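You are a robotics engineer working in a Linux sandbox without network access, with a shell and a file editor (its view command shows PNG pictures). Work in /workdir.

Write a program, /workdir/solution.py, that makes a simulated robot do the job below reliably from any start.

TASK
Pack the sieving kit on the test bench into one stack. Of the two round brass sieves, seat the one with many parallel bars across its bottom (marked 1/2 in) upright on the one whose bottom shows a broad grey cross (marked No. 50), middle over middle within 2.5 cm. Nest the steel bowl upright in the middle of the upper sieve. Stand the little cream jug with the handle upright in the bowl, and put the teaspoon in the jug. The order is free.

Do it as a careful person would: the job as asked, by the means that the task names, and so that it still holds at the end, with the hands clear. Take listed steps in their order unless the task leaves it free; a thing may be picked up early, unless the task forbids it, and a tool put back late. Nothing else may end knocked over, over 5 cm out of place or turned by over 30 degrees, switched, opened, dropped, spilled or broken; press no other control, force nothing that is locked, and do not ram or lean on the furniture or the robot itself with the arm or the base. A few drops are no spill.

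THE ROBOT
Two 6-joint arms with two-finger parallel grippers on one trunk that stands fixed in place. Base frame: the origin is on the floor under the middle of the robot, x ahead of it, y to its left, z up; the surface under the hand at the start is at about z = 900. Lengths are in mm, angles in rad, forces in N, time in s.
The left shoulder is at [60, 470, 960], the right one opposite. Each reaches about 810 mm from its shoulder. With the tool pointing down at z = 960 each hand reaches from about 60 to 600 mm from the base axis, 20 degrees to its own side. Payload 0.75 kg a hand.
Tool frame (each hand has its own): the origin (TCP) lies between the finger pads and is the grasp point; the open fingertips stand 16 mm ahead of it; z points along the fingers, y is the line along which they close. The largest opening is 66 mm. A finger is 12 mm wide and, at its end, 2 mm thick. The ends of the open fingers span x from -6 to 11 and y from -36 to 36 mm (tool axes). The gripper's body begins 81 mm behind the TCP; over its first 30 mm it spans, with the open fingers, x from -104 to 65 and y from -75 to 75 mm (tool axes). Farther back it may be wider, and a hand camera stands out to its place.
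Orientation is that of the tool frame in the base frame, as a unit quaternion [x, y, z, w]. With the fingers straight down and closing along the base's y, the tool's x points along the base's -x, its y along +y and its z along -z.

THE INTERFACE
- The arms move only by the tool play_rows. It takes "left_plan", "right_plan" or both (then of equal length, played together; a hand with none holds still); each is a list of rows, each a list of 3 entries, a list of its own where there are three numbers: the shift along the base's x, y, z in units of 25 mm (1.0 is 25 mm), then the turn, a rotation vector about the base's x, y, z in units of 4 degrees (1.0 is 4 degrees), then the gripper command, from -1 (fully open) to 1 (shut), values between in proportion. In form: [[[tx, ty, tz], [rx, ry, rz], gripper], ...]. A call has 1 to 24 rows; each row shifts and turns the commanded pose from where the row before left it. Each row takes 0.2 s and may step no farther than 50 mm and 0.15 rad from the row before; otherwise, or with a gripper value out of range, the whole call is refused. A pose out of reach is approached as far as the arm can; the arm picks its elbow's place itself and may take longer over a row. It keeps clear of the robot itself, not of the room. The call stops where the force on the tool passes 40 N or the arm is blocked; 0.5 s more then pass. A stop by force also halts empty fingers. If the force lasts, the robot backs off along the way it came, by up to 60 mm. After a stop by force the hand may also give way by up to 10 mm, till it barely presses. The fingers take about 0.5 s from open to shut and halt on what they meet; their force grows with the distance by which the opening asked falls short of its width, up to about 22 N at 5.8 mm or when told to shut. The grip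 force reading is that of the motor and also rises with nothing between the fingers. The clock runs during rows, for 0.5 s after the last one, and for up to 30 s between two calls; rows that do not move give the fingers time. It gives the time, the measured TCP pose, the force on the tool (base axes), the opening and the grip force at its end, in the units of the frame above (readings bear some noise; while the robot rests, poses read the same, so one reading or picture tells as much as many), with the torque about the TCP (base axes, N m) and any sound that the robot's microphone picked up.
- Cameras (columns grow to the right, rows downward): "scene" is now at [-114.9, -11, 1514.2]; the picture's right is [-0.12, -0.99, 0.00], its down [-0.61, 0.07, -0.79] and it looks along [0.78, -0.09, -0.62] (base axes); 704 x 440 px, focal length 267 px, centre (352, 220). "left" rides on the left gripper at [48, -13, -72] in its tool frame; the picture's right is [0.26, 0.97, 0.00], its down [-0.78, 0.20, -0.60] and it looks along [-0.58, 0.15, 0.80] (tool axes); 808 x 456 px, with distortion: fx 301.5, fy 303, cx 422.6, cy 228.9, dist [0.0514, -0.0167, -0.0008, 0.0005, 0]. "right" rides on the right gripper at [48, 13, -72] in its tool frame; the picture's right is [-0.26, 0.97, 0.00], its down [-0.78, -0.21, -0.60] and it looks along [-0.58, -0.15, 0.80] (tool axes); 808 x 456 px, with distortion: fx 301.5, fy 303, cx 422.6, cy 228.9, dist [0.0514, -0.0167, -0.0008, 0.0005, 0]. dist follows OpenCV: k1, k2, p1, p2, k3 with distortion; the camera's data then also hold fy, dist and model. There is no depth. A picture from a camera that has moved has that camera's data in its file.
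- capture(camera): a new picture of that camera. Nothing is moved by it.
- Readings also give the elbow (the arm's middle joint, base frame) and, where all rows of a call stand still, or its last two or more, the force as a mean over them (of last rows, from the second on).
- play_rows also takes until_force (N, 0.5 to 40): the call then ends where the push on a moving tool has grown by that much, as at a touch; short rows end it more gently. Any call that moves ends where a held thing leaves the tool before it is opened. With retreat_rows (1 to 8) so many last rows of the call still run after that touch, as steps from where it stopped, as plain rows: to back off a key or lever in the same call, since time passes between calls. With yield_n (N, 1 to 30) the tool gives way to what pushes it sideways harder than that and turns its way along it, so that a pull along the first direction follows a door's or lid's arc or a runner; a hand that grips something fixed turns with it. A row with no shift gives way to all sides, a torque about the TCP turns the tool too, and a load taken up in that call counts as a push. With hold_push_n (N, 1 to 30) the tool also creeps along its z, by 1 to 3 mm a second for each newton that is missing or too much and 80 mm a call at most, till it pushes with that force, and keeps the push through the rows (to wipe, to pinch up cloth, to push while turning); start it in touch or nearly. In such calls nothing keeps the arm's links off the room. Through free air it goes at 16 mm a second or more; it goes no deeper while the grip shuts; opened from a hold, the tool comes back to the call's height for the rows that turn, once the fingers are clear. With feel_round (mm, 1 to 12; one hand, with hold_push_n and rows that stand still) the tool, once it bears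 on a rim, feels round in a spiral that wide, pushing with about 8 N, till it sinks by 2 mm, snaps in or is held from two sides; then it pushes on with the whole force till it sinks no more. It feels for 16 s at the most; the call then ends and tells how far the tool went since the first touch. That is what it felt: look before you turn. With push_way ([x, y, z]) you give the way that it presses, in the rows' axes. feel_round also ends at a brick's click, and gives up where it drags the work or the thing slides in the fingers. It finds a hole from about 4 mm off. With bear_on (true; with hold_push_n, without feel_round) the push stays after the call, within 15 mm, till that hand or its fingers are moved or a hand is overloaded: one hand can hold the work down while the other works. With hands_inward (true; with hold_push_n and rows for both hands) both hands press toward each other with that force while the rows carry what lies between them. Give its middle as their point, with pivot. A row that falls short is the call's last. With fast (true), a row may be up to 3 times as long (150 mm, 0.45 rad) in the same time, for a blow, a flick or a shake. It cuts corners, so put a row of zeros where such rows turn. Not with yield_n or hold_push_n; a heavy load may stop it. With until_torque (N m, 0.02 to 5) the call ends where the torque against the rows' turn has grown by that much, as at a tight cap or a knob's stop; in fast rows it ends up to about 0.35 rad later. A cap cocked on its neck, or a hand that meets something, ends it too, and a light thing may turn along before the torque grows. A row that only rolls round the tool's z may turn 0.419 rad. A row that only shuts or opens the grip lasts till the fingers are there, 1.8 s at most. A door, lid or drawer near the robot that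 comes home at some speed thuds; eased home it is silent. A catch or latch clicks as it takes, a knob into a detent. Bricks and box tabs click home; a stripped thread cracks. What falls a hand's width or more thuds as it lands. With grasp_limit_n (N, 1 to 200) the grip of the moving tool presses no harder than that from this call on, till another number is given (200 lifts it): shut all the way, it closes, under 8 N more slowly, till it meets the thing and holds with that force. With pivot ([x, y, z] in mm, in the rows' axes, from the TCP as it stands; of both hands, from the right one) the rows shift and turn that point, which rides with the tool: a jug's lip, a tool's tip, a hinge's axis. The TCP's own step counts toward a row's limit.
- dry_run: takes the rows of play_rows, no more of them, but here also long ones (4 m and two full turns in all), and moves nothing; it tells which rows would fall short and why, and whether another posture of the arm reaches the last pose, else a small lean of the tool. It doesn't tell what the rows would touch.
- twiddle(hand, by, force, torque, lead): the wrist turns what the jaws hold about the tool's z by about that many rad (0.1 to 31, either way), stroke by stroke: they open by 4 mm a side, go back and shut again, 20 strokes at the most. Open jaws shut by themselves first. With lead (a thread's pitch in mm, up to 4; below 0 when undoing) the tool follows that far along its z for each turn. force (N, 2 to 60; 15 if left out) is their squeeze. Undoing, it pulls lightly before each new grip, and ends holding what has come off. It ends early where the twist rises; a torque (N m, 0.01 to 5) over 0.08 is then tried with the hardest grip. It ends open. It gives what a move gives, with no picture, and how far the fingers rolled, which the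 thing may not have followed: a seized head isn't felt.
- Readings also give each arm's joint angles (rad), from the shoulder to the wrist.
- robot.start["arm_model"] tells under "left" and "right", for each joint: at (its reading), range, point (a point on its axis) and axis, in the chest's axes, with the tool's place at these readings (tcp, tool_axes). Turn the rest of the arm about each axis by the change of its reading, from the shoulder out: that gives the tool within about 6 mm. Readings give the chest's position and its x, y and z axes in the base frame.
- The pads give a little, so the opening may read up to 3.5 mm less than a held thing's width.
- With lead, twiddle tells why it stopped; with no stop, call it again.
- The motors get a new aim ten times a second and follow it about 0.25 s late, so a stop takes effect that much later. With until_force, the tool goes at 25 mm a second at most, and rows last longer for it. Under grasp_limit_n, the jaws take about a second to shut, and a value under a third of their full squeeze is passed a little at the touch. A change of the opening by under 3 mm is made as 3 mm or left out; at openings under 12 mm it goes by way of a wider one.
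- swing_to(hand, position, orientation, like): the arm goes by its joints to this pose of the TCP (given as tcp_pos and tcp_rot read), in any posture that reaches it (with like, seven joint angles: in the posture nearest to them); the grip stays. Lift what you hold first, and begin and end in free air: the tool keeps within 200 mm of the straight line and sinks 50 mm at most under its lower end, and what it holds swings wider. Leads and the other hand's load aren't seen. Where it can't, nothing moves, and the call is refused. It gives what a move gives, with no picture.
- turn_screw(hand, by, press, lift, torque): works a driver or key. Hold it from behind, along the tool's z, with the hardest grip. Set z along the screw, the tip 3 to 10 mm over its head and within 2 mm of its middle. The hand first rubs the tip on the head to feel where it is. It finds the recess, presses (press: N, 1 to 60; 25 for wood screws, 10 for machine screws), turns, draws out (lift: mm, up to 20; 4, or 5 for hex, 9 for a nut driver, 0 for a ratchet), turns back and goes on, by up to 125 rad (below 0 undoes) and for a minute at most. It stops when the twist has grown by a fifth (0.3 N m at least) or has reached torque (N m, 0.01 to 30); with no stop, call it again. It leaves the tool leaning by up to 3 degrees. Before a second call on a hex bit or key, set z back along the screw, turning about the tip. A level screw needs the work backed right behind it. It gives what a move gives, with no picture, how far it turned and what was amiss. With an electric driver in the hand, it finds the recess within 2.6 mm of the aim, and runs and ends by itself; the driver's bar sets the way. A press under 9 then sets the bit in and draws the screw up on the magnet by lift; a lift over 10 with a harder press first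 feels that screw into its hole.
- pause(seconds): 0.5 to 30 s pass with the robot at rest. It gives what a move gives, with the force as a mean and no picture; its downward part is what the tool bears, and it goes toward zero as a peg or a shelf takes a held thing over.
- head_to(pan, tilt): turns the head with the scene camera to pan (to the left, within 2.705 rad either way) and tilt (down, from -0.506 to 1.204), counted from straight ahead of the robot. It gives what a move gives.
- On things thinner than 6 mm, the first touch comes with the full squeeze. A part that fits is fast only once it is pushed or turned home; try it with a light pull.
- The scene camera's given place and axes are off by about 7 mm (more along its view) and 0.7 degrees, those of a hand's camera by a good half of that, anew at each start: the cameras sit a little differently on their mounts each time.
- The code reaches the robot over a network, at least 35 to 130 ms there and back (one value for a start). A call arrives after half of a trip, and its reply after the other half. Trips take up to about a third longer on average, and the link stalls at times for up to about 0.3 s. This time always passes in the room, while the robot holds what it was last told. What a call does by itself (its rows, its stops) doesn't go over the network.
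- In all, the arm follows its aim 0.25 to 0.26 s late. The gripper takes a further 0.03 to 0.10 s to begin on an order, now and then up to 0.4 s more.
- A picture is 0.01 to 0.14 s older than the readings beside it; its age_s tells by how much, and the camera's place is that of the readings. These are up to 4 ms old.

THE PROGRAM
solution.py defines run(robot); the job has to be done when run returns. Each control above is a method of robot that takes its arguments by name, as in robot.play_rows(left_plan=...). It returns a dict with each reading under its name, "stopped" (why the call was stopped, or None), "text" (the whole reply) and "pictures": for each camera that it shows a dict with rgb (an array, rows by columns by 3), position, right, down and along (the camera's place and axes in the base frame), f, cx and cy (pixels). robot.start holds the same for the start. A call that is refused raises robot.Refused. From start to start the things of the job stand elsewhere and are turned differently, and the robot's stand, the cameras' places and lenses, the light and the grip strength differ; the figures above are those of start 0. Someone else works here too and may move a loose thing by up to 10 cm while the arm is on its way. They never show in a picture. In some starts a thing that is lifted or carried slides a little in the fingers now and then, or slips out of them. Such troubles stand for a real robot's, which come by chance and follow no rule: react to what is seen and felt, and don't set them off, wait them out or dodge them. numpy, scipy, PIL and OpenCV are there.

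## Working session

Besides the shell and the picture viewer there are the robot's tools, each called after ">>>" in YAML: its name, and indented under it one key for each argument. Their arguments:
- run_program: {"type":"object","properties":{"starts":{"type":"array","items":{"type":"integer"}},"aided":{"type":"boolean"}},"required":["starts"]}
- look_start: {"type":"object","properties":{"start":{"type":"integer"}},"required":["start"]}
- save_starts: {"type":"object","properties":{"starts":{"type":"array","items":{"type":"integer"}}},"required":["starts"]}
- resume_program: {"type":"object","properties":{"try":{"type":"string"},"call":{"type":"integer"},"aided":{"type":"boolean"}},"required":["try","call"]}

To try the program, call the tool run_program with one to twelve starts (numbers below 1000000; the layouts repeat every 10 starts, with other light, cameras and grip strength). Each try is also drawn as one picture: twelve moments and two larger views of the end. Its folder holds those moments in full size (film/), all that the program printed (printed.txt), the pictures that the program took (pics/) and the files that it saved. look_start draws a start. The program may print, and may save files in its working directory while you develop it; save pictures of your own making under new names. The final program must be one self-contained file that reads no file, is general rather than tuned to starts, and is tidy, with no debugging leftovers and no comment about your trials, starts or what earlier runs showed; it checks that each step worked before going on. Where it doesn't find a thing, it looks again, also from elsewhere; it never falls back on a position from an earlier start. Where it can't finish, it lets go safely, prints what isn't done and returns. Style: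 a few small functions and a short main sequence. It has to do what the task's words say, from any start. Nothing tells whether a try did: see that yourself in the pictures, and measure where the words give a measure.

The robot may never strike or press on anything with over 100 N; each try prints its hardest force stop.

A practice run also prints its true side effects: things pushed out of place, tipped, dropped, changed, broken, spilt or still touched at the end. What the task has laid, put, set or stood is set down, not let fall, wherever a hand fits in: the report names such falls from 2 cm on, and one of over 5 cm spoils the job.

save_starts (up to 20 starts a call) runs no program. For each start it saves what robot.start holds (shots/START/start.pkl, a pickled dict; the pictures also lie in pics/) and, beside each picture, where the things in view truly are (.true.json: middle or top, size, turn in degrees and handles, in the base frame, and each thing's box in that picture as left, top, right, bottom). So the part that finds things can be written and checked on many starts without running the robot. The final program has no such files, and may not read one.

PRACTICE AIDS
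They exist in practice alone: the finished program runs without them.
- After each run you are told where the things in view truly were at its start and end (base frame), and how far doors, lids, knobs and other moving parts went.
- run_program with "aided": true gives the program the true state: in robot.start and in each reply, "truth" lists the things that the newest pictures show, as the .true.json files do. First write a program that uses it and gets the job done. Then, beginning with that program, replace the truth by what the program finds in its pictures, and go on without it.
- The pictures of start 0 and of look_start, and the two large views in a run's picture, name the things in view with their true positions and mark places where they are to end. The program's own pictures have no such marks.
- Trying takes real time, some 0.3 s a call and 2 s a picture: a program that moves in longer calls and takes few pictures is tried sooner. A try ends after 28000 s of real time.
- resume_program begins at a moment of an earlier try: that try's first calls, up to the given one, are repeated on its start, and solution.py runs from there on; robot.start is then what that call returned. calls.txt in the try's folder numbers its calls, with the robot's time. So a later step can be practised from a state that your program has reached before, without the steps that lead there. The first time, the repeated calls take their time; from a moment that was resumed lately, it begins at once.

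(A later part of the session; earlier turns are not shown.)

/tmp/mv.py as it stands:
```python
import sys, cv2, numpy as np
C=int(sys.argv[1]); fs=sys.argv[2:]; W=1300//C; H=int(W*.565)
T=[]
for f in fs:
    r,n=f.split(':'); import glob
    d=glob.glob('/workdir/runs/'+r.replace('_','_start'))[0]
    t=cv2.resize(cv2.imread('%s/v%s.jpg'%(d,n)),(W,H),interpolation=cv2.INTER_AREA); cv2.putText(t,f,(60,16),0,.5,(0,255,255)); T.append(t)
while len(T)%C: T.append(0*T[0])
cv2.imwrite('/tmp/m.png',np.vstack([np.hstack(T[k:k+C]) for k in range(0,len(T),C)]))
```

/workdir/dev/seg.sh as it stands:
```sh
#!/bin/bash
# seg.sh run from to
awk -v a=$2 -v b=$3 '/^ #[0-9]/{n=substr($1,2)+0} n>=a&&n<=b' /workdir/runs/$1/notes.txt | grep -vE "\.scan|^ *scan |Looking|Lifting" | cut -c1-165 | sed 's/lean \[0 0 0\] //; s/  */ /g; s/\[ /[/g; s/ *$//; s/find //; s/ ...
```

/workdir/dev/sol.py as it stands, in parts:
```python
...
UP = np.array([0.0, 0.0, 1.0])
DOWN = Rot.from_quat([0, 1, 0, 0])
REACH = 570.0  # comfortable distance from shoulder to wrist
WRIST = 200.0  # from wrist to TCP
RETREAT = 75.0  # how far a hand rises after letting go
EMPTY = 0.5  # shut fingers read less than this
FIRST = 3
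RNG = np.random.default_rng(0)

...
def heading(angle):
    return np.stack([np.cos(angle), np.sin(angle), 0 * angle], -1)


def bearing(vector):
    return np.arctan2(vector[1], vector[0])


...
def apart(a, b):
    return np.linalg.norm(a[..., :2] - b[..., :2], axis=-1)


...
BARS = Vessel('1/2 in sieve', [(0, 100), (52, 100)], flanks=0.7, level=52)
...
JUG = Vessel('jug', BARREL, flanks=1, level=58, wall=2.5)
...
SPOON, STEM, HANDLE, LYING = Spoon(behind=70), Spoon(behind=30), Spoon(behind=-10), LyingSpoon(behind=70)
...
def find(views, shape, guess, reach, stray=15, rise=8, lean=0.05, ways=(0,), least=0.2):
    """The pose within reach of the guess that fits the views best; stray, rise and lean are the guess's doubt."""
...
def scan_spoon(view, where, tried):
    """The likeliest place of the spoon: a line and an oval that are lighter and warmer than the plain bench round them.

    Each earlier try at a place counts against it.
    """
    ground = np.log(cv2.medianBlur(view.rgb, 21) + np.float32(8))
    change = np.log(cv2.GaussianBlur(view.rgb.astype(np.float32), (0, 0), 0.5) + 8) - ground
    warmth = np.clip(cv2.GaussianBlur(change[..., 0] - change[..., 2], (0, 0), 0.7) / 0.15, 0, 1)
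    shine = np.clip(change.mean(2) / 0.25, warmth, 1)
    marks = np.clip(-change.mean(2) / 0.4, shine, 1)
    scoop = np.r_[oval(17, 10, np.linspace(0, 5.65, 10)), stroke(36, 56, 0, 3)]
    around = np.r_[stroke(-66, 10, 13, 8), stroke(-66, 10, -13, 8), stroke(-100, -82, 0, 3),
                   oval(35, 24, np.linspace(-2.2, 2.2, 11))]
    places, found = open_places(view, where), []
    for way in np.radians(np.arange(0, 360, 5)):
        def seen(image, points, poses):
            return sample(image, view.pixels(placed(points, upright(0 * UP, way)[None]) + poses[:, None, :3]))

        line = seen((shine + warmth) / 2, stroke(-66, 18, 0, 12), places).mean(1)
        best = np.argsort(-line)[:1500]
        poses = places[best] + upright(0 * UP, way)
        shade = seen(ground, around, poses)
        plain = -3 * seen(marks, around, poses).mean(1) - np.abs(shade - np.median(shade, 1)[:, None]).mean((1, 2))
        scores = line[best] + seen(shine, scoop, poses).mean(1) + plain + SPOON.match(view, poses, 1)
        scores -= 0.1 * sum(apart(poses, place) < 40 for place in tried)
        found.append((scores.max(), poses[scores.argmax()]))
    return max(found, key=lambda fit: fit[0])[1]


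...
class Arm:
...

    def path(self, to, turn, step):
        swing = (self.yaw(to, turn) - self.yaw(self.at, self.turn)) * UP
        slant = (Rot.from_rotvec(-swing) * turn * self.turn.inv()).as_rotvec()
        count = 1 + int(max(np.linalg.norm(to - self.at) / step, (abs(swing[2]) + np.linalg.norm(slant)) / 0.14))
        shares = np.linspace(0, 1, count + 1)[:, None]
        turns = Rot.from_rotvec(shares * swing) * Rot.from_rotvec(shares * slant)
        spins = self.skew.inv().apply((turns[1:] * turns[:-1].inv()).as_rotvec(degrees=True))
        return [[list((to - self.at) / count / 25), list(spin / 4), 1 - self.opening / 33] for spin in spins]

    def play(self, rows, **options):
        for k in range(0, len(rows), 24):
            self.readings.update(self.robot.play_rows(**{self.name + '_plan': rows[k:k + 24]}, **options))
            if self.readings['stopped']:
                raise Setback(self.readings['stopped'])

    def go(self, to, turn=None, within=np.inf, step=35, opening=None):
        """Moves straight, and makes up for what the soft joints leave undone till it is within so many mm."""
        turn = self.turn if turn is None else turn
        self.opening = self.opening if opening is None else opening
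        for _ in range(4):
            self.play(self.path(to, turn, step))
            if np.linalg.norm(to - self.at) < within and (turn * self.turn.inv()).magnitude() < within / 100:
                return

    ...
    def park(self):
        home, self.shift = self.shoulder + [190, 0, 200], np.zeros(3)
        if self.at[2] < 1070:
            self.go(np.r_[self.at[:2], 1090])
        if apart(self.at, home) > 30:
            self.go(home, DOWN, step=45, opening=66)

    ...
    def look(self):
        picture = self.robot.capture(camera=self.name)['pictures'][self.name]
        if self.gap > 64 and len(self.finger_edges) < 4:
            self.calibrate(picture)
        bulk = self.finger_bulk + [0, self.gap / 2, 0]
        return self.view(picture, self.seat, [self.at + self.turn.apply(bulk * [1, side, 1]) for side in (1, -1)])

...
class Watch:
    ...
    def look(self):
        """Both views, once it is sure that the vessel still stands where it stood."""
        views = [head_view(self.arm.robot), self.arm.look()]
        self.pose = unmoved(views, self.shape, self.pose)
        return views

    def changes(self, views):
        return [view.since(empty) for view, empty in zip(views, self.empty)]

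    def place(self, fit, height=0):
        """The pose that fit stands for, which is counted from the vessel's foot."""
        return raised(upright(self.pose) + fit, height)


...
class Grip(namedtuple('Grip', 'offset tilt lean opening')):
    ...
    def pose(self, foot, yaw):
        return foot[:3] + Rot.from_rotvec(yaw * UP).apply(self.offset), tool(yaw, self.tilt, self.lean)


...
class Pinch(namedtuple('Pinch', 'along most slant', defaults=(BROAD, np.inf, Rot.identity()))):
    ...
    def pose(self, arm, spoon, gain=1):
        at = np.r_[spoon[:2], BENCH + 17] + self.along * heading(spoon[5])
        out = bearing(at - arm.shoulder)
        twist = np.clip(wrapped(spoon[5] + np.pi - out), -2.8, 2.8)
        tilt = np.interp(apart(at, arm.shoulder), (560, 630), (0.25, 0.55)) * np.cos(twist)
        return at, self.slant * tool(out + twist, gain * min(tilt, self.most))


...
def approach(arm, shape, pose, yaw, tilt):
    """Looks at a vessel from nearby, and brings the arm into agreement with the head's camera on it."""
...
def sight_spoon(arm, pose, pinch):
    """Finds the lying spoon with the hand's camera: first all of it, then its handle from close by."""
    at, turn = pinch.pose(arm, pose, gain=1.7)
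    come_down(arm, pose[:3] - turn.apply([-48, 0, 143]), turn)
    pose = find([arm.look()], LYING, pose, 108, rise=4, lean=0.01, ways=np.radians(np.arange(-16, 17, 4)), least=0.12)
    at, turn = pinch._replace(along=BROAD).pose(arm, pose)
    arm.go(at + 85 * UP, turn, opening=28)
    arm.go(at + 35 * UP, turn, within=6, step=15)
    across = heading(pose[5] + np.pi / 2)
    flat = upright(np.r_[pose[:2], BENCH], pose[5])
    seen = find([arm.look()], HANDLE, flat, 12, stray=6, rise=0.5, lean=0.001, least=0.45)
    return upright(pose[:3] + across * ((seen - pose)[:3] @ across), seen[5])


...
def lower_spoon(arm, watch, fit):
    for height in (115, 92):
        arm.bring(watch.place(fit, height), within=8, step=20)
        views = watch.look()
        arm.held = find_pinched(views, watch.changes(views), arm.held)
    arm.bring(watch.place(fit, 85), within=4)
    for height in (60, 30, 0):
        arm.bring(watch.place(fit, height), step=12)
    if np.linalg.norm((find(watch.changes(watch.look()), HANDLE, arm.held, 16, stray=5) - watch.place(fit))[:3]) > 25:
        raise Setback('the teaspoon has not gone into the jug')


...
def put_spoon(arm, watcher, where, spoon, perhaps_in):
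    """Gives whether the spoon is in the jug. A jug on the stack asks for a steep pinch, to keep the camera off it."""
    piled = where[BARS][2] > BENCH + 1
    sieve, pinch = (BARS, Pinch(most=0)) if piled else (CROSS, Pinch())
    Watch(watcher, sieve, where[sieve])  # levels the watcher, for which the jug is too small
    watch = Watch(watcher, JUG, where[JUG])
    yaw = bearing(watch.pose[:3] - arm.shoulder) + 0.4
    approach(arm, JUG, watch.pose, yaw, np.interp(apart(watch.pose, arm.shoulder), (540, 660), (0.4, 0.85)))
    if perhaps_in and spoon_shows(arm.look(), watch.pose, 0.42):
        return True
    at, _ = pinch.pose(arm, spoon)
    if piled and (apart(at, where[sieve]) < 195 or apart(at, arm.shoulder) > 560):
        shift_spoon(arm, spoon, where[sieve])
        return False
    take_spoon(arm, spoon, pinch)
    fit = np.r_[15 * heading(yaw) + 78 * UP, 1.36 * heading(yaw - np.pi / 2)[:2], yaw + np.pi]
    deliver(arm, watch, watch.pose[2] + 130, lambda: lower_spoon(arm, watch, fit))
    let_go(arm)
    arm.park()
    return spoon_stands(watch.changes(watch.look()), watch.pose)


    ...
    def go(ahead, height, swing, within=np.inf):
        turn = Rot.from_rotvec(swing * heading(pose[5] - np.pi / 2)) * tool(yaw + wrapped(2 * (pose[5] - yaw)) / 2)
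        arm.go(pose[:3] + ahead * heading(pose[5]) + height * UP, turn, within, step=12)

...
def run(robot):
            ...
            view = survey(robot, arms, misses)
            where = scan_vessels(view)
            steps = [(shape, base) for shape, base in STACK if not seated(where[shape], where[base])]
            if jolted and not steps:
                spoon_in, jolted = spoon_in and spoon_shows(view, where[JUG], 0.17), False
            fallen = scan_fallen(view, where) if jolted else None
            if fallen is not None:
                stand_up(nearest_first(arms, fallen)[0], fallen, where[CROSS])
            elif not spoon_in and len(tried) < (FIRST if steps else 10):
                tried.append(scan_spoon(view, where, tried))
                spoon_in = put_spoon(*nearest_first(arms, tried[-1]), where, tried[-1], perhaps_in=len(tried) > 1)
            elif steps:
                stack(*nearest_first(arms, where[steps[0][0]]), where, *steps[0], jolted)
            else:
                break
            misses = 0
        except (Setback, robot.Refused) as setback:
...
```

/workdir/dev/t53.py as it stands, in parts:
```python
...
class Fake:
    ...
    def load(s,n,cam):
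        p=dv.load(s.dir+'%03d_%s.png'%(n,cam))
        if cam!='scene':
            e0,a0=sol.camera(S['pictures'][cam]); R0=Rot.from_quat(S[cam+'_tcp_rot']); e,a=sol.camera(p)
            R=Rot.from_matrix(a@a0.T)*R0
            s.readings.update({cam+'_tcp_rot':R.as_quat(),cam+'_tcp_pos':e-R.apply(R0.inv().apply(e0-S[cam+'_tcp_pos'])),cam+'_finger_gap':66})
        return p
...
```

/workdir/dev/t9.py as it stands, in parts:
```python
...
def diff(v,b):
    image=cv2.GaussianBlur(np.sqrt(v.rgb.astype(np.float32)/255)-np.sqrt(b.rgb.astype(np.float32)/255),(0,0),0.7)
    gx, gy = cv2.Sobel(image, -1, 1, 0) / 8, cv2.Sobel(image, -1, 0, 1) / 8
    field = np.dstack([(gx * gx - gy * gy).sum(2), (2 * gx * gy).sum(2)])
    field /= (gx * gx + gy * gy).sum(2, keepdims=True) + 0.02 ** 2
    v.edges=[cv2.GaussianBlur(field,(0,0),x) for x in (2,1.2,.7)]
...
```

```bash
cd /workdir; cp dev/sol.py dev/sol_v12a.py; python3 - <<'E'
s=open('dev/sol.py').read()
def rep(a,b):
    global s
    assert s.count(a)==1,a
    s=s.replace(a,b)
rep("""REACH = 570.0  # comfortable distance from shoulder to wrist
""","""REACH, STRETCHED = 570.0, 601.0  # from shoulder to wrist: in comfort, and just before the elbow locks
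""")
rep("""FIRST = 3
""","""EARLY_TRIES = 3  # at the spoon; after these the stack is built first
""")
rep("(FIRST if steps else 10)","(EARLY_TRIES if steps else 10)")
rep("""    def path(self, to, turn, step):
""","""    def path(self, to, turn, step):
        \"\"\"Rows along a straight line, which bends toward the shoulder where the arm would be stretched out.\"\"\"
""")
rep("""        spins = self.skew.inv().apply((turns[1:] * turns[:-1].inv()).as_rotvec(degrees=True))
        return [[list((to - self.at) / count / 25), list(spin / 4), 1 - self.opening / 33] for spin in spins]
""","""        spins = self.skew.inv().apply((turns[1:] * turns[:-1].inv()).as_rotvec(degrees=True))
        points = self.at + shares * (to - self.at)
        wrists = points - self.shift - self.shoulder - (self.skew.inv() * turns * self.turn).apply(WRIST * UP)
        excess = 1 - np.sqrt(STRETCHED ** 2 - wrists[:, 2] ** 2) / apart(wrists, UP)
        points[1:] -= (wrists * [1, 1, 0] * excess.clip(0)[:, None])[1:]
        shifts = np.diff(points, axis=0)
        return [[list(shift / 25), list(spin / 4), 1 - self.opening / 33] for shift, spin in zip(shifts, spins)]
""")
rep("self.go(home, DOWN, step=45, opening=66)","self.go(home, DOWN, opening=66)")
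rep("""    arm.go(at + 85 * UP, turn, opening=28)
    arm.go(at + 35 * UP, turn, within=6, step=15)
""","""    arm.go(at + pinch.slant.apply(85 * UP), turn, opening=28)
    arm.go(at + pinch.slant.apply(35 * UP), turn, within=6, step=15)
""")
rep("""    if np.linalg.norm((find(watch.changes(watch.look()), HANDLE, arm.held, 16, stray=5) - watch.place(fit))[:3]) > 25:
""","""    seen = find(watch.changes(watch.look()), HANDLE, arm.held, 16, stray=5, least=0.1)
    if np.linalg.norm((seen - watch.place(fit))[:3]) > 25:
""")
rep("Each earlier try at a place counts against it.","A place that has just been tried counts less.")
rep("for place in tried)","for place in tried[-2:])")
open('dev/sol.py','w').write(s)
E
cat > solution.py <<'E'
import sys; sys.path.insert(0,'/workdir/dev')
import spy, sol
sol.EARLY_TRIES = 0
def run(robot):
    spy.run(robot)
E
```

```text
(no output)
```

>>> run_program:
  starts: [242,247,248,246]
  aided: true

```text
start 242: the program ran to its end; ended at 394 s after 282 calls; force stops 0; side effects: none; picture: runs/077_start242/film.png
truly, at the start (base frame, mm): test sieve middle [480.0, 210.0, 926.0], turned 0.0 degrees; test sieve middle [442.0, -18.0, 926.0], turned -85.0 degrees; weighing bowl middle [438.0, -396.0, 930.0], turned 172.0 degrees; creamer jug middle [394.0, -242.0, 937.0], turned 98.0 degrees; teaspoon middle [460.0, -165.0, 907.0], turned 0.0 degrees; pan of damp stone middle [460.0, 440.0, 952.0], turned -87.0 degrees; pan of damp stone middle [460.0, 440.0, 917.0], turned -90.0 degrees; tin of asphalt binder middle [460.0, 610.0, 927.0], turned 0.0 degrees; asphalt core middle [460.0, 720.0, 931.0], turned 0.0 degrees; sample cup middle [610.0, 440.0, 955.0], turned 0.0 degrees; sample oven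 power switch middle [556.0, 665.0, 957.0], turned to -12.0 degrees (shut -12.0, open 12.0); sample oven door middle [545.0, 773.0, 1137.0], turned to 0.0 degrees (shut 0.0, open 110.0); bench balance tare key middle [599.0, -455.0, 938.0], slid to -0.0 (shut 0.0, open 3.0); gauge plunger middle [705.0, -100.0, 1093.0], slid to -0.0 (shut 0.0, open 75.0)
truly, at the end (base frame, mm): test sieve middle [446.0, -19.0, 978.0], turned -5.0 degrees; test sieve middle [442.0, -18.0, 926.0], turned -85.0 degrees; weighing bowl middle [276.0, -397.0, 30.0], turned -131.0 degrees; creamer jug middle [394.0, -242.0, 937.0], turned 98.0 degrees; teaspoon middle [460.0, -165.0, 907.0], turned 0.0 degrees; pan of damp stone middle [460.0, 440.0, 952.0], turned -87.0 degrees; pan of damp stone middle [460.0, 440.0, 917.0], turned -90.0 degrees; tin of asphalt binder middle [460.0, 610.0, 927.0], turned 0.0 degrees; asphalt core middle [460.0, 720.0, 931.0], turned 0.0 degrees; sample oven power switch middle [556.0, 665.0, 957.0], turned to -12.0 degrees (shut -12.0, open 12.0); bench balance tare key middle [599.0, -455.0, 938.0], slid to -0.0 (shut 0.0, open 3.0); sample cup middle [610.0, 440.0, 955.0], turned 0.0 degrees; sample oven door middle [545.0, 773.0, 1137.0], turned to 0.0 degrees (shut 0.0, open 110.0)
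truly, parts that move: sample oven power switch turns from -12 (shut) to 12 (open) degrees: -12 at the start, -12 to -12 on the way, -12 at the end; sample oven door turns from 0 (shut) to 110 (open) degrees: 0 at the start, 0 to 0 on the way, 0 at the end; bench balance tare key slides from 0 (shut) to 3 (open) mm: -0 at the start, -0 to -0 on the way, -0 at the end; gauge plunger slides from 0 (shut) to 75 (open) mm: -0 at the start, -0 to -0 on the way, -0 at the end; hot plate dial turns from 0 (shut) to 140 (open) degrees: 0 at the start, 0 to 0 on the way, 0 at the end; bags drawer slides from 0 (shut) to 368 (open) mm: 0 at the start, 0 to 0 on the way, 0 at the end
['#56 ng left the tool; the commanded pose is now the measured one', '#71 the bowl is not to be seen', '#83 the bowl is not to be seen', '#95 the bowl is not to be seen', '#108 the bowl is not to be seen', '#120 the bowl is not to be seen', '#132 the bowl is not to be seen', '#144 the bowl is not to be seen', '#157 the bowl is not to be seen', '#169 the bowl is not to be seen', '#181 the bowl is not to be seen', '#193 the bowl is not to be seen', '#205 the bowl is not to be seen', '#218 the bowl is not to be seen', '#230 the bowl is not to be seen', '#243 the bowl is not to be seen', '#255 the bowl is not to be seen', '#267 the bowl is not to be seen', '#279 the bowl is not to be seen']

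start 247: the program ran to its end; ended at 384 s after 304 calls; force stops 0; side effects: none; picture: runs/077_start247/film.png
truly, at the start (base frame, mm): test sieve middle [455.0, 266.0, 926.0], turned 178.0 degrees; test sieve middle [484.0, 40.0, 926.0], turned 89.0 degrees; weighing bowl middle [452.0, -395.0, 930.0], turned 92.0 degrees; creamer jug middle [465.0, -216.0, 937.0], turned 4.0 degrees; teaspoon middle [460.0, -115.0, 907.0], turned 0.0 degrees; pan of damp stone middle [460.0, 490.0, 952.0], turned -87.0 degrees; pan of damp stone middle [460.0, 490.0, 917.0], turned -90.0 degrees; tin of asphalt binder middle [460.0, 660.0, 927.0], turned 0.0 degrees; sample cup middle [610.0, 490.0, 955.0], turned 0.0 degrees; asphalt core middle [460.0, 770.0, 931.0], turned 0.0 degrees; sample oven door middle [545.0, 823.0, 1137.0], turned to 0.0 degrees (shut 0.0, open 110.0); bench balance tare key middle [599.0, -405.0, 938.0], slid to -0.0 (shut 0.0, open 3.0)
truly, at the end (base frame, mm): test sieve middle [483.0, 39.0, 978.0], turned 155.0 degrees; test sieve middle [484.0, 40.0, 926.0], turned 89.0 degrees; weighing bowl middle [486.0, 40.0, 986.0], turned 105.0 degrees; creamer jug middle [491.0, 47.0, 997.0], turned 21.0 degrees; teaspoon middle [478.0, -228.0, 907.0], turned -1.0 degrees; gauge plunger middle [705.0, -50.0, 1093.0], slid to -0.0 (shut 0.0, open 75.0); pan of damp stone middle [460.0, 490.0, 952.0], turned -87.0 degrees; bench balance tare key middle [599.0, -405.0, 938.0], slid to -0.0 (shut 0.0, open 3.0); core height gauge middle [730.0, -50.0, 1040.0], turned -90.0 degrees; pan of damp stone middle [460.0, 490.0, 917.0], turned -90.0 degrees; bench balance middle [710.0, -340.0, 929.0], turned -90.0 degrees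; tin of asphalt binder middle [460.0, 660.0, 927.0], turned 0.0 degrees; bags drawer middle [540.0, -150.0, 696.0], slid to 0.0 (shut 0.0, open 368.0); sample cup middle [610.0, 490.0, 955.0], turned 0.0 degrees; asphalt core middle [460.0, 770.0, 931.0], turned 0.0 degrees; sample oven power switch middle [556.0, 715.0, 957.0], turned to -12.0 degrees (shut -12.0, open 12.0)
truly, parts that move: sample oven door turns from 0 (shut) to 110 (open) degrees: 0 at the start, 0 to 0 on the way, 0 at the end; bench balance tare key slides from 0 (shut) to 3 (open) mm: -0 at the start, -0 to -0 on the way, -0 at the end; sample oven power switch turns from -12 (shut) to 12 (open) degrees: -12 at the start, -12 to -12 on the way, -12 at the end; gauge plunger slides from 0 (shut) to 75 (open) mm: -0 at the start, -0 to -0 on the way, -0 at the end; hot plate dial turns from 0 (shut) to 140 (open) degrees: 0 at the start, 0 to 0 on the way, 0 at the end; bags drawer slides from 0 (shut) to 368 (open) mm: 0 at the start, 0 to 0 on the way, 0 at the end; discs drawer slides from 0 (shut) to 368 (open) mm: 0 at the start, 0 to 0 on the way, 0 at the end
['#163  arm was blocked; the commanded pose is now the measured one', '#180 the jug is not to be seen', '#197 the jug is not to be seen', '#214 the jug is not to be seen', '#231 the jug is not to be seen', '#248 the jug is not to be seen', '#265 the jug is not to be seen', '#282 the jug is not to be seen', '#299 the jug is not to be seen']

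start 248: the program ran to its end; ended at 281 s after 198 calls; force stops 0; side effects: none; picture: runs/077_start248/film.png
truly, at the start (base frame, mm): test sieve middle [422.0, 214.0, 926.0], turned -94.0 degrees; test sieve middle [395.0, -25.0, 926.0], turned -95.0 degrees; weighing bowl middle [389.0, -426.0, 930.0], turned -84.0 degrees; creamer jug middle [412.0, -250.0, 937.0], turned 0.0 degrees; teaspoon middle [410.0, -165.0, 907.0], turned 0.0 degrees; pan of damp stone middle [410.0, 440.0, 952.0], turned -87.0 degrees; pan of damp stone middle [410.0, 440.0, 917.0], turned -90.0 degrees; tin of asphalt binder middle [410.0, 610.0, 927.0], turned 0.0 degrees; sample cup middle [560.0, 440.0, 955.0], turned 0.0 degrees; sample oven power switch middle [506.0, 665.0, 957.0], turned to -12.0 degrees (shut -12.0, open 12.0); asphalt core middle [410.0, 720.0, 931.0], turned 0.0 degrees; sample oven door middle [495.0, 773.0, 1137.0], turned to 0.0 degrees (shut 0.0, open 110.0); gauge plunger middle [655.0, -100.0, 1093.0], slid to -0.0 (shut 0.0, open 75.0); bench balance tare key middle [549.0, -455.0, 938.0], slid to -0.0 (shut 0.0, open 3.0)
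truly, at the end (base frame, mm): test sieve middle [391.0, -27.0, 978.0], turned -112.0 degrees; test sieve middle [395.0, -25.0, 926.0], turned -95.0 degrees; weighing bowl middle [384.0, -28.0, 986.0], turned -35.0 degrees; creamer jug middle [396.0, -22.0, 997.0], turned 18.0 degrees; teaspoon middle [396.0, -7.0, 1028.0], turned -114.0 degrees; pan of damp stone middle [410.0, 442.0, 952.0], turned -87.0 degrees; pan of damp stone middle [410.0, 443.0, 917.0], turned -90.0 degrees; tin of asphalt binder middle [410.0, 610.0, 927.0], turned 0.0 degrees; asphalt core middle [410.0, 720.0, 931.0], turned 0.0 degrees; sample cup middle [560.0, 440.0, 955.0], turned 0.0 degrees; sample oven power switch middle [506.0, 665.0, 957.0], turned to -12.0 degrees (shut -12.0, open 12.0); sample oven door middle [495.0, 773.0, 1137.0], turned to 0.0 degrees (shut 0.0, open 110.0); bench balance tare key middle [549.0, -455.0, 938.0], slid to -0.0 (shut 0.0, open 3.0)
truly, parts that move: sample oven power switch turns from -12 (shut) to 12 (open) degrees: -12 at the start, -12 to -12 on the way, -12 at the end; sample oven door turns from 0 (shut) to 110 (open) degrees: 0 at the start, 0 to 0 on the way, 0 at the end; gauge plunger slides from 0 (shut) to 75 (open) mm: -0 at the start, -0 to -0 on the way, -0 at the end; bench balance tare key slides from 0 (shut) to 3 (open) mm: -0 at the start, -0 to -0 on the way, -0 at the end; hot plate dial turns from 0 (shut) to 140 (open) degrees: 0 at the start, 0 to 0 on the way, 0 at the end; bags drawer slides from 0 (shut) to 368 (open) mm: 0 at the start, 0 to 0 on the way, 0 at the end; discs drawer slides from 0 (shut) to 368 (open) mm: 0 at the start, 0 to 0 on the way, 0 at the end

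start 246: the program ran to its end; ended at 276 s after 194 calls; force stops 0; side effects: none; picture: runs/077_start246/film.png
truly, at the start (base frame, mm): test sieve middle [430.0, 210.0, 926.0], turned 0.0 degrees; test sieve middle [421.0, -28.0, 926.0], turned 178.0 degrees; weighing bowl middle [399.0, -454.0, 930.0], turned 146.0 degrees; creamer jug middle [412.0, -250.0, 937.0], turned 0.0 degrees; teaspoon middle [438.0, -176.0, 907.0], turned 1.0 degrees; pan of damp stone middle [410.0, 440.0, 952.0], turned -87.0 degrees; pan of damp stone middle [410.0, 440.0, 917.0], turned -90.0 degrees; tin of asphalt binder middle [410.0, 610.0, 927.0], turned 0.0 degrees; sample cup middle [560.0, 440.0, 955.0], turned 0.0 degrees; sample oven door middle [495.0, 773.0, 1137.0], turned to 0.0 degrees (shut 0.0, open 110.0); sample oven power switch middle [506.0, 665.0, 957.0], turned to -12.0 degrees (shut -12.0, open 12.0); asphalt core middle [410.0, 720.0, 931.0], turned 0.0 degrees; gauge plunger middle [655.0, -100.0, 1093.0], slid to -0.0 (shut 0.0, open 75.0); bench balance tare key middle [549.0, -455.0, 938.0], slid to -0.0 (shut 0.0, open 3.0)
truly, at the end (base frame, mm): test sieve middle [420.0, -31.0, 978.0], turned -35.0 degrees; test sieve middle [421.0, -28.0, 926.0], turned 178.0 degrees; weighing bowl middle [417.0, -33.0, 986.0], turned -170.0 degrees; creamer jug middle [426.0, -25.0, 997.0], turned 19.0 degrees; teaspoon middle [423.0, -9.0, 1029.0], turned -114.0 degrees; pan of damp stone middle [410.0, 440.0, 952.0], turned -87.0 degrees; pan of damp stone middle [410.0, 440.0, 917.0], turned -90.0 degrees; tin of asphalt binder middle [410.0, 610.0, 927.0], turned 0.0 degrees; asphalt core middle [410.0, 720.0, 931.0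], turned 0.0 degrees; sample cup middle [560.0, 440.0, 955.0], turned 0.0 degrees; sample oven power switch middle [506.0, 665.0, 957.0], turned to -12.0 degrees (shut -12.0, open 12.0); sample oven door middle [495.0, 773.0, 1137.0], turned to 0.0 degrees (shut 0.0, open 110.0); bench balance tare key middle [549.0, -455.0, 938.0], slid to -0.0 (shut 0.0, open 3.0)
truly, parts that move: sample oven door turns from 0 (shut) to 110 (open) degrees: 0 at the start, 0 to 0 on the way, 0 at the end; sample oven power switch turns from -12 (shut) to 12 (open) degrees: -12 at the start, -12 to -12 on the way, -12 at the end; gauge plunger slides from 0 (shut) to 75 (open) mm: -0 at the start, -0 to -0 on the way, -0 at the end; bench balance tare key slides from 0 (shut) to 3 (open) mm: -0 at the start, -0 to -0 on the way, -0 at the end; hot plate dial turns from 0 (shut) to 140 (open) degrees: 0 at the start, 0 to 0 on the way, 0 at the end; bags drawer slides from 0 (shut) to 368 (open) mm: 0 at the start, 0 to 0 on the way, 0 at the end; discs drawer slides from 0 (shut) to 368 (open) mm: 0 at the start, 0 to 0 on the way, 0 at the end
```

```bash
cd /workdir; dev/seg.sh 077_start242 36 72; echo; dev/seg.sh 077_start247 150 182
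```

```text
 #36 l d [0 0 30] at [351 -28 1104] F [-10 17 -10] gap 28.3
 #37 l d [-101 498 56] at [253 468 1164] F [2 0 -8] gap 65.9
 #38 r d [-1 -233 29] at [249 -469 1160] F [-8 2 -12] gap 65.9
== stack [right, left, bowl, 1/2 in sieve]
 #41 l d [16 -270 -35] at [265 205 1131] F [-6 8 -8] gap 65.9
 [s42] 1/2 in sieve q0.62 [439 -21 952] d[0 1 0] ERR [-7 -2 0] true [446 -19 952] tilt 0 yaw -5.0
 [l43] 1/2 in sieve q0.74 [449 -16 952] d[10 5 0] lean [0 1 0] ERR [3 3 0] true [446 -19 952] tilt 0 yaw -5.0
 shift [-13. -6. -1.] skew [2.6 -1.5 0. ]
 plan ((0, 74, 53), array([15., 70., 110.]))
 #44 r d [148 -20 -40] at [396 -490 1120] F [-12 4 -10] gap 65.9
 #45 r d [1 -1 -48] at [400 -491 1074] F [5 -1 6] gap 65.9
 [s46] bowl q0.67 [425 -392 900] d[2 0 0] ERR [-13 4 1] true [438 -396 900] tilt 0 yaw 172.0
 [r47] bowl q0.53 [430 -409 894] d[7 -17 -6] lean [-1 0 0] ERR [-8 -13 -5] true [438 -396 900] tilt 0 yaw 172.0
 shift [-20. 8. 3.] skew [1.9 -3.2 -0. ]
 #48 r d [-64 102 -33] at [338 -391 1037] F [13 3 6] gap 65.9
 [r49] bowl q0.39 [420 -398 903] d[-3 -6 3] lean [1 -1 0] ERR [-18 -2 4] true [438 -396 900] tilt 0 yaw 172.0
 shift [-15. 16. 1.] skew [1.3 -2.6 -0. ]
 #50 r d [15 2 -44] at [349 -387 1001] F [-1 2 7] gap 35.9
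 #51 r d [3 -2 -7] at [351 -389 992] F [-4 1 3] gap 35.9
 #52 r d [7 3 -13] at [359 -387 980] F [0 1 7] gap 35.9
 #53 r d [5 2 -16] at [365 -386 965] F [1 -1 7] gap 35.9
 #54 r d [4 3 -13] at [369 -382 952] F [3 -2 8] gap 35.9
 #55 r d [0 0 0] at [368 -382 950] F [0 -1 6] gap 3.0
 #56 r d [0 0 160] at [370 -381 1095] F [4 2 5] gap 0.0 the held thing left the tool; the commanded pose is now the [heard: thud, thud]
!! SETBACK (stopped in row 11 (right hand): the held thing left the tool; the commanded pose is now the measured one,)
== survey []
 #57 l d [-16 268 27] at [249 468 1163] F [-8 0 -10] gap 65.9
== let_go [right]
 #58 r d [0 0 0] at [370 -381 1095] F [4 2 6] gap 22.0
 #59 r d [0 0 30] at [368 -381 1125] F [-10 -2 -10] gap 22.0
 #60 r d [2 0 45] at [370 -381 1170] F [-10 -5 -12] gap 22.0
 #61 r d [-120 -89 -10] at [257 -469 1162] F [11 2 9] gap 65.9
== stack [right, left, bowl, 1/2 in sieve]
 #64 l d [20 -270 -34] at [269 204 1125] F [-6 9 -8] gap 65.9
 [s65] 1/2 in sieve q0.61 [441 -22 952] d[0 0 0] ERR [-5 -3 0] true [446 -19 952] tilt 0 yaw -5.0
 [l66] 1/2 in sieve q0.74 [453 -16 953] d[12 6 1] ERR [7 3 1] true [446 -19 952] tilt 0 yaw -5.0
 shift [-12. -6. -0.] skew [2.6 -1.5 0. ]
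 plan ((0, 74, 53), array([15., 70., 110.]))
 #67 r d [283 30 -41] at [534 -438 1118] F [-24 2 -14] gap 65.9
 #68 r d [5 -1 -48] at [544 -440 1054] F [28 -1 8] gap 65.9
 #69 r d [-5 2 17] at [540 -440 1070] F [19 0 5] gap 65.9
 [s70] bowl q0.34 [565 -339 900] d[0 1 0] ERR [289 58 901] true [276 -397 0] tilt 0 yaw -131.0
!! SETBACK (the bowl is not to be seen,)
 [r71] bowl q0.20 [625 -391 895] d[60 -51 -5] lean [-1 -1 0] ERR [349 6 896] true [276 -397 0] tilt 0 yaw -131.0
== survey []
 #72 l d [-20 268 33] at [250 466 1161] F [-7 -1 -11] gap 65.9

 #152 l d [-6 -3 -3] at [283 232 1123] F [6 -4 9] gap 65.5
 [s153] jug q0.65 [479 38 958] d[2 0 0] ERR [0 -4 -1] true [478 42 960] tilt 0 yaw 21.0
 [l154] jug q0.51 [479 37 960] d[1 -1 2] ERR [1 -6 1] true [478 42 960] tilt 0 yaw 21.0
 shift [1. 4. 8.] skew [-2.7 4.8 0.1]
 #155 r d [201 422 -31] at [450 -48 1127] F [-14 -9 -8] gap 65.9
 #156 r d [3 1 -44] at [450 -45 1086] F [3 2 6] gap 65.9
 [s157] jug q0.67 [480 39 958] d[1 1 0] ERR [1 -3 -1] true [478 42 960] tilt 0 yaw 21.0
 [r158] jug q0.45 [509 80 954] d[30 42 -4] lean [3 -1 0] ERR [30 38 -6] true [478 42 960] tilt 0 yaw 21.0
 shift [-26. -34. 13.] skew [-8.6 -6.8 0. ]
 [r159] jug q0.49 [479 39 958] d[0 1 0] lean [0 0 66] ERR [1 -3 -2] true [478 42 960] tilt 0 yaw 21.0
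== take_spoon [right]
 #160 r d [50 -152 2] at [513 -190 1091] F [10 7 11] gap 65.9
 #161 r d [-13 -7 -53] at [513 -190 1092] F [9 6 10] gap 65.9
 #162 r d [-13 -7 -53] at [513 -190 1092] F [7 6 9] gap 65.9
 #163 r d [-13 -7 -53] at [513 -190 1092] F [-8 -4 -7] gap 65.9 the arm was blocked; the commanded pose is now the measured
!! SETBACK (stopped in row 2 (right hand): the arm was blocked; the commanded pose is now the measured one,)
== survey []
 #164 l d [-33 238 39] at [249 469 1161] F [-6 0 -12] gap 65.5
 #165 r d [-263 -280 69] at [512 -192 1090] F [6 4 3] gap 65.9
 scan_spoon (479, -231, 0)
== put_spoon [right, left]
 #168 l d [37 -233 -31] at [285 240 1128] F [-8 7 -8] gap 65.5
 [s169] 1/2 in sieve q0.70 [481 36 952] d[0 0 0] ERR [-2 -3 0] true [483 39 952] tilt 0 yaw 155.0
 [l170] 1/2 in sieve q0.58 [478 33 941] d[-2 -3 -11] lean [0 1 0] ERR [-5 -6 -11] true [483 39 952] tilt 0 yaw 155.0
 shift [0. 2. 9.] skew [-2.5 4.3 0.1]
 #171 l d [-2 -3 -7] at [285 235 1126] F [3 -1 8] gap 65.5
 [s172] jug q0.65 [478 39 958] d[0 0 0] ERR [0 -3 -2] true [478 42 960] tilt 0 yaw 21.0
 [l173] jug q0.52 [478 35 959] d[0 -4 1] ERR [0 -7 0] true [478 42 960] tilt 0 yaw 21.0
 shift [0. 6. 8.] skew [-2.5 4.2 0.1]
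 #174 r d [-59 146 42] at [502 -195 1090] F [9 4 5] gap 65.9
 #175 r d [-49 147 -8] at [499 -193 1085] F [5 2 -4] gap 65.9
 #176 r d [-46 146 -2] at [492 -193 1088] F [5 3 0] gap 65.9
 #177 r d [-39 146 -6] at [491 -194 1091] F [-8 -6 -11] gap 65.9
 #178 r d [-38 146 -9] at [490 -193 1093] F [9 4 5] gap 65.9
 [s179] jug q0.67 [479 39 958] d[0 0 0] ERR [0 -3 -2] true [478 42 960] tilt 0 yaw 21.0
!! SETBACK (the jug is not to be seen,)
 [r180] jug q0.28 [511 39 935] d[33 0 -23] lean [-1 -4 0] ERR [33 -3 -25] true [478 42 960] tilt 0 yaw 21.0
== survey []
 #181 l d [-35 235 37] at [249 468 1160] F [-6 0 -13] gap 65.5
 #182 r d [-239 -277 63] at [489 -193 1097] F [0 0 1] gap 65.9
 scan_spoon (479, -231, 0)
== put_spoon [right, left]
```

```bash
cd /workdir; python3 - <<'E'
import pickle,numpy as np
from scipy.spatial.transform import Rotation as Rot
L=pickle.load(open('runs/077_start247/log.pkl','rb'))
for n in list(range(155,166))+[174,175,176,182]:
    k,kw,r=L[n]
    if k=='play_rows' and 'right_plan' in kw:
        R=Rot.from_quat(r['right_tcp_rot']); w=np.array(r['right_tcp_pos'])-R.apply([0,0,200])-[60,-470,960]
        print(n,len(kw['right_plan']),np.round(r['right_tcp_pos']),np.round(r['right_joint angles'],2),'z',R.apply([0,0,1]).round(2),'rot',(np.sum([p[1] for p in kw['right_plan']],0)*4).round(), round(r['time'],1),int(np.linalg.norm(w)), np.round(np.array(kw['right_plan'][0][0])*25))
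E
python3 /tmp/mv.py 2 077_247:158r 076_247:142r
```

```text
155 16 [ 450.  -48. 1127.] [ 0.63  0.33  0.    1.15  0.69  1.05 -0.72] z [ 0.12  0.77 -0.62] rot [ 39. -43.  64.] 223.5 538 [13. 26. -2.]
156 2 [ 450.  -45. 1086.] [ 0.63  0.34  0.    1.29  0.77  0.95 -0.87] z [ 0.11  0.78 -0.61] rot [ 0. -1.  1.] 224.5 517 [  2.   0. -22.]
160 22 [ 513. -190. 1091.] [ 0.55  0.88  0.    0.03  0.02  2.1  -2.56] z [ 0.1   0.08 -0.99] rot [-33. -51. 104.] 230.8 604 [ 2. -7.  0.]
161 2 [ 513. -190. 1092.] [ 0.55  0.88  0.    0.03  0.02  2.1  -2.57] z [ 0.1   0.08 -0.99] rot [ 4. -8. -0.] 231.8 604 [ -6.  -4. -27.]
162 2 [ 513. -190. 1092.] [ 0.55  0.88  0.    0.03  0.02  2.1  -2.57] z [ 0.1   0.08 -0.99] rot [ 4. -8. -1.] 232.8 604 [ -7.  -3. -27.]
163 2 [ 513. -190. 1092.] [ 0.55  0.88  0.    0.03  0.02  2.1  -2.57] z [ 0.1   0.08 -0.99] rot [ 4. -8. -1.] 234.2 604 [ -7.  -3. -27.]
165 24 [ 512. -192. 1090.] [ 0.55  0.88  0.    0.04  0.01  2.11 -2.54] z [ 0.1   0.07 -0.99] rot [ -13.   25. -178.] 237.9 604 [-11. -12.   3.]
174 21 [ 502. -195. 1090.] [ 0.55  0.88  0.    0.03  0.02  2.16 -2.46] z [ 0.05  0.06 -1.  ] rot [  33.   44. -105.] 248.2 604 [-17.  -2.   2.]
175 20 [ 499. -193. 1085.] [ 0.55  0.86  0.    0.09  0.04  2.15 -2.43] z [ 0.02  0.04 -1.  ] rot [  33.   41. -102.] 249.0 605 [-16.  -1.  -0.]
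176 20 [ 492. -193. 1088.] [ 0.55  0.86  0.    0.07  0.06  2.18 -2.38] z [-0.01  0.05 -1.  ] rot [  33.   39. -101.] 249.8 604 [-16.  -1.  -0.]
182 23 [ 489. -193. 1097.] [ 0.55  0.86  0.    0.05  0.06  2.19 -2.35] z [ 0.01  0.07 -1.  ] rot [ -15.   23. -167.] 256.3 604 [-10. -12.   3.]
```

View /tmp/m.png

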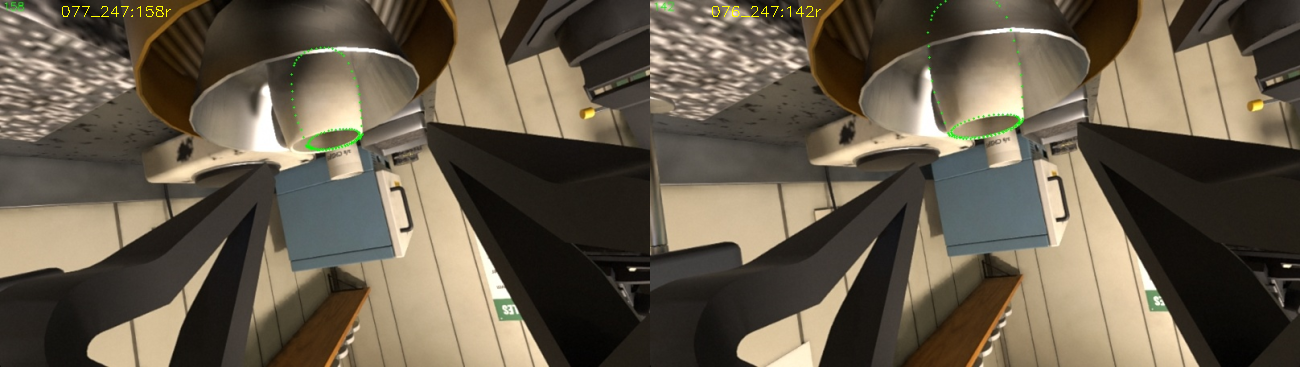

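```bash
cd /workdir; python3 - <<'E'
import pickle,numpy as np
from scipy.spatial.transform import Rotation as Rot
for run,a,b in(('076_start244',171,186),('076_start244',284,302),('075_start234',62,81),('065_start204',30,42),('076_start243',212,236),('077_start248',160,190)):
    L=pickle.load(open('runs/%s/log.pkl'%run,'rb')); out=[]
    for n in range(a,min(b,len(L))):
        k,kw,r=L[n]
        if k=='play_rows' and 'right_plan' in kw:
            R=Rot.from_quat(r['right_tcp_rot']); w=np.array(r['right_tcp_pos'])-R.apply([0,0,200])-[60,-470,960]
            out.append('%d:z%d w%d'%(n,r['right_tcp_pos'][2],np.linalg.norm(w)))
            last=R.apply([0,0,1]).round(2), np.round(r['right_tcp_pos'])
    print(run,' '.join(out),last)
E
```

```text
076_start244 171:z1059 w605 172:z1062 w605 173:z1064 w606 174:z1194 w554 177:z1175 w539 180:z1172 w541 181:z1167 w546 182:z1151 w538 183:z1114 w527 184:z1083 w516 (array([ 0.24,  0.96, -0.12]), array([ 498.,   28., 1083.]))
076_start244 284:z1048 w605 285:z1050 w606 286:z1051 w605 287:z1193 w554 290:z1172 w535 291:z1166 w532 292:z1179 w532 295:z1176 w533 296:z1179 w535 297:z1178 w536 298:z1172 w535 299:z1145 w525 300:z1115 w514 301:z1084 w504 (array([ 0.33,  0.94, -0.1 ]), array([ 498.,   27., 1085.]))
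075_start234 62:z917 w544 63:z1065 w605 64:z1066 w605 65:z1067 w605 66:z1069 w605 67:z1199 w556 70:z1183 w540 73:z1166 w534 74:z1162 w533 75:z1163 w533 76:z1163 w533 77:z1150 w524 78:z1128 w511 79:z1102 w502 (array([ 0.31,  0.95, -0.05]), array([ 501.,   12., 1102.]))
065_start204 30:z919 w566 31:z939 w573 32:z997 w592 33:z1032 w605 34:z1164 w450 (array([-0.02,  0.06, -1.  ]), array([ 254., -471., 1164.]))
076_start243 212:z917 w401 213:z1083 w496 214:z1102 w503 215:z1147 w603 216:z1144 w604 217:z1144 w604 218:z1143 w605 221:z1110 w593 225:z1187 w558 228:z1163 w520 231:z1164 w520 232:z1148 w525 233:z1126 w514 234:z1096 w500 235:z1063 w487 (array([ 0.06,  0.93, -0.35]), array([ 394.,   38., 1063.]))
077_start248 161:z1095 w464 162:z1046 w421 164:z998 w381 165:z957 w352 166:z944 w352 168:z932 w354 169:z928 w354 170:z916 w349 171:z915 w346 172:z915 w346 173:z915 w345 174:z1081 w451 175:z1098 w456 176:z1179 w504 177:z1188 w494 180:z1189 w488 181:z1162 w488 184:z1155 w491 185:z1138 w478 186:z1102 w461 187:z1071 w448 (array([ 0.09,  0.92, -0.39]), array([ 387.,  -21., 1072.]))
```

```bash
cd /workdir; python3 - <<'E'
s=open('dev/sol.py').read()
def rep(a,b):
    global s
    assert s.count(a)==1,a
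    s=s.replace(a,b)
rep("REACH, STRETCHED = 570.0, 601.0  # from shoulder to wrist: in comfort, and just before the elbow locks","REACH, STRETCHED = 570.0, 593.0  # from shoulder to wrist: in comfort, and at the most")
rep("""    def go(self, to, turn=None,""","""    def unlock(self):
        \"\"\"An elbow that has gone past straight no longer follows rows; it is bent again by the joints.\"\"\"
        at, rot, joints = (self.readings[self.name + key] for key in ('_tcp_pos', '_tcp_rot', '_joint angles'))
        if joints[3] < 0.15:
            nearer, bent = at - 40 * heading(bearing(at - self.shoulder)), joints[:3] + [0.8] + joints[4:]
            self.readings.update(self.robot.swing_to(hand=self.name, position=list(nearer), orientation=rot, like=bent))

    def go(self, to, turn=None,""")
rep("""        for _ in range(4):
            self.play(self.path(to, turn, step))
""","""        for _ in range(4):
            self.unlock()
            self.play(self.path(to, turn, step))
""")
rep("""    yaw = bearing(watch.pose[:3] - arm.shoulder) + 0.4
    approach(arm, JUG, watch.pose, yaw, np.interp(apart(watch.pose, arm.shoulder), (540, 660), (0.4, 0.85)))
""","""    yaw = bearing(watch.pose[:3] - arm.shoulder) + 0.4
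    if piled:
        approach(arm, BARS, where[BARS], yaw - 0.4, 0.45)
    else:
        approach(arm, JUG, watch.pose, yaw, np.interp(apart(watch.pose, arm.shoulder), (540, 660), (0.4, 0.85)))
""")
open('dev/sol.py','w').write(s)
import pickle
L=pickle.load(open('runs/077_start247/log.pkl','rb')); print({k:type(v) for k,v in L[163][2].items() if 'right' in k})
E
cat > solution.py <<'E'
import sys; sys.path.insert(0,'/workdir/dev')
import spy, sol
sol.EARLY_TRIES = 0
def run(robot):
    spy.run(robot)
E
```

```text
{'right_tcp_pos': <class 'list'>, 'right_tcp_rot': <class 'list'>, 'right_contact_force': <class 'list'>, 'right_ft_torque': <class 'list'>, 'right_finger_gap': <class 'float'>, 'right_grasp_force': <class 'float'>, 'right_joint angles': <class 'list'>, 'right_elbow': <class 'list'>, "right joints allow a turn about the tool's z of": <class 'list'>, 'stopped in row 2 (right hand)': <class 'str'>}
```

>>> resume_program:
  try: "077_start247"
  call: 163
  aided: true

```text
start 247: the program ran to its end; ended at 320 s after 57 calls; force stops 0; side effects: none; picture: runs/078_start247/film.png
truly, at the start (base frame, mm): test sieve middle [455.0, 266.0, 926.0], turned 178.0 degrees; test sieve middle [484.0, 40.0, 926.0], turned 89.0 degrees; weighing bowl middle [452.0, -395.0, 930.0], turned 92.0 degrees; creamer jug middle [465.0, -216.0, 937.0], turned 4.0 degrees; teaspoon middle [460.0, -115.0, 907.0], turned 0.0 degrees; pan of damp stone middle [460.0, 490.0, 952.0], turned -87.0 degrees; pan of damp stone middle [460.0, 490.0, 917.0], turned -90.0 degrees; tin of asphalt binder middle [460.0, 660.0, 927.0], turned 0.0 degrees; sample cup middle [610.0, 490.0, 955.0], turned 0.0 degrees; asphalt core middle [460.0, 770.0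, 931.0], turned 0.0 degrees; sample oven door middle [545.0, 823.0, 1137.0], turned to 0.0 degrees (shut 0.0, open 110.0); bench balance tare key middle [599.0, -405.0, 938.0], slid to -0.0 (shut 0.0, open 3.0)
truly, at the end (base frame, mm): test sieve middle [483.0, 39.0, 978.0], turned 155.0 degrees; test sieve middle [484.0, 40.0, 926.0], turned 89.0 degrees; weighing bowl middle [486.0, 40.0, 986.0], turned 105.0 degrees; creamer jug middle [491.0, 47.0, 997.0], turned 21.0 degrees; teaspoon middle [482.0, 64.0, 1028.0], turned -99.0 degrees; pan of damp stone middle [460.0, 490.0, 952.0], turned -87.0 degrees; pan of damp stone middle [460.0, 490.0, 917.0], turned -90.0 degrees; tin of asphalt binder middle [460.0, 660.0, 927.0], turned 0.0 degrees; sample cup middle [610.0, 490.0, 955.0], turned 0.0 degrees; bench balance tare key middle [599.0, -405.0, 938.0], slid to -0.0 (shut 0.0, open 3.0); asphalt core middle [460.0, 770.0, 931.0], turned 0.0 degrees; sample oven power switch middle [556.0, 715.0, 957.0], turned to -12.0 degrees (shut -12.0, open 12.0)
truly, parts that move: sample oven door turns from 0 (shut) to 110 (open) degrees: 0 at the start, 0 to 0 on the way, 0 at the end; bench balance tare key slides from 0 (shut) to 3 (open) mm: -0 at the start, -0 to -0 on the way, -0 at the end; gauge plunger slides from 0 (shut) to 75 (open) mm: -0 at the start, -0 to -0 on the way, -0 at the end; hot plate dial turns from 0 (shut) to 140 (open) degrees: 0 at the start, 0 to 0 on the way, 0 at the end; bags drawer slides from 0 (shut) to 368 (open) mm: 0 at the start, 0 to 0 on the way, 0 at the end; discs drawer slides from 0 (shut) to 368 (open) mm: 0 at the start, 0 to 0 on the way, 0 at the end; sample oven power switch turns from -12 (shut) to 12 (open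) degrees: -12 at the start, -12 to -12 on the way, -12 at the end
['#3  arm was blocked; the commanded pose is now the measured one']
```

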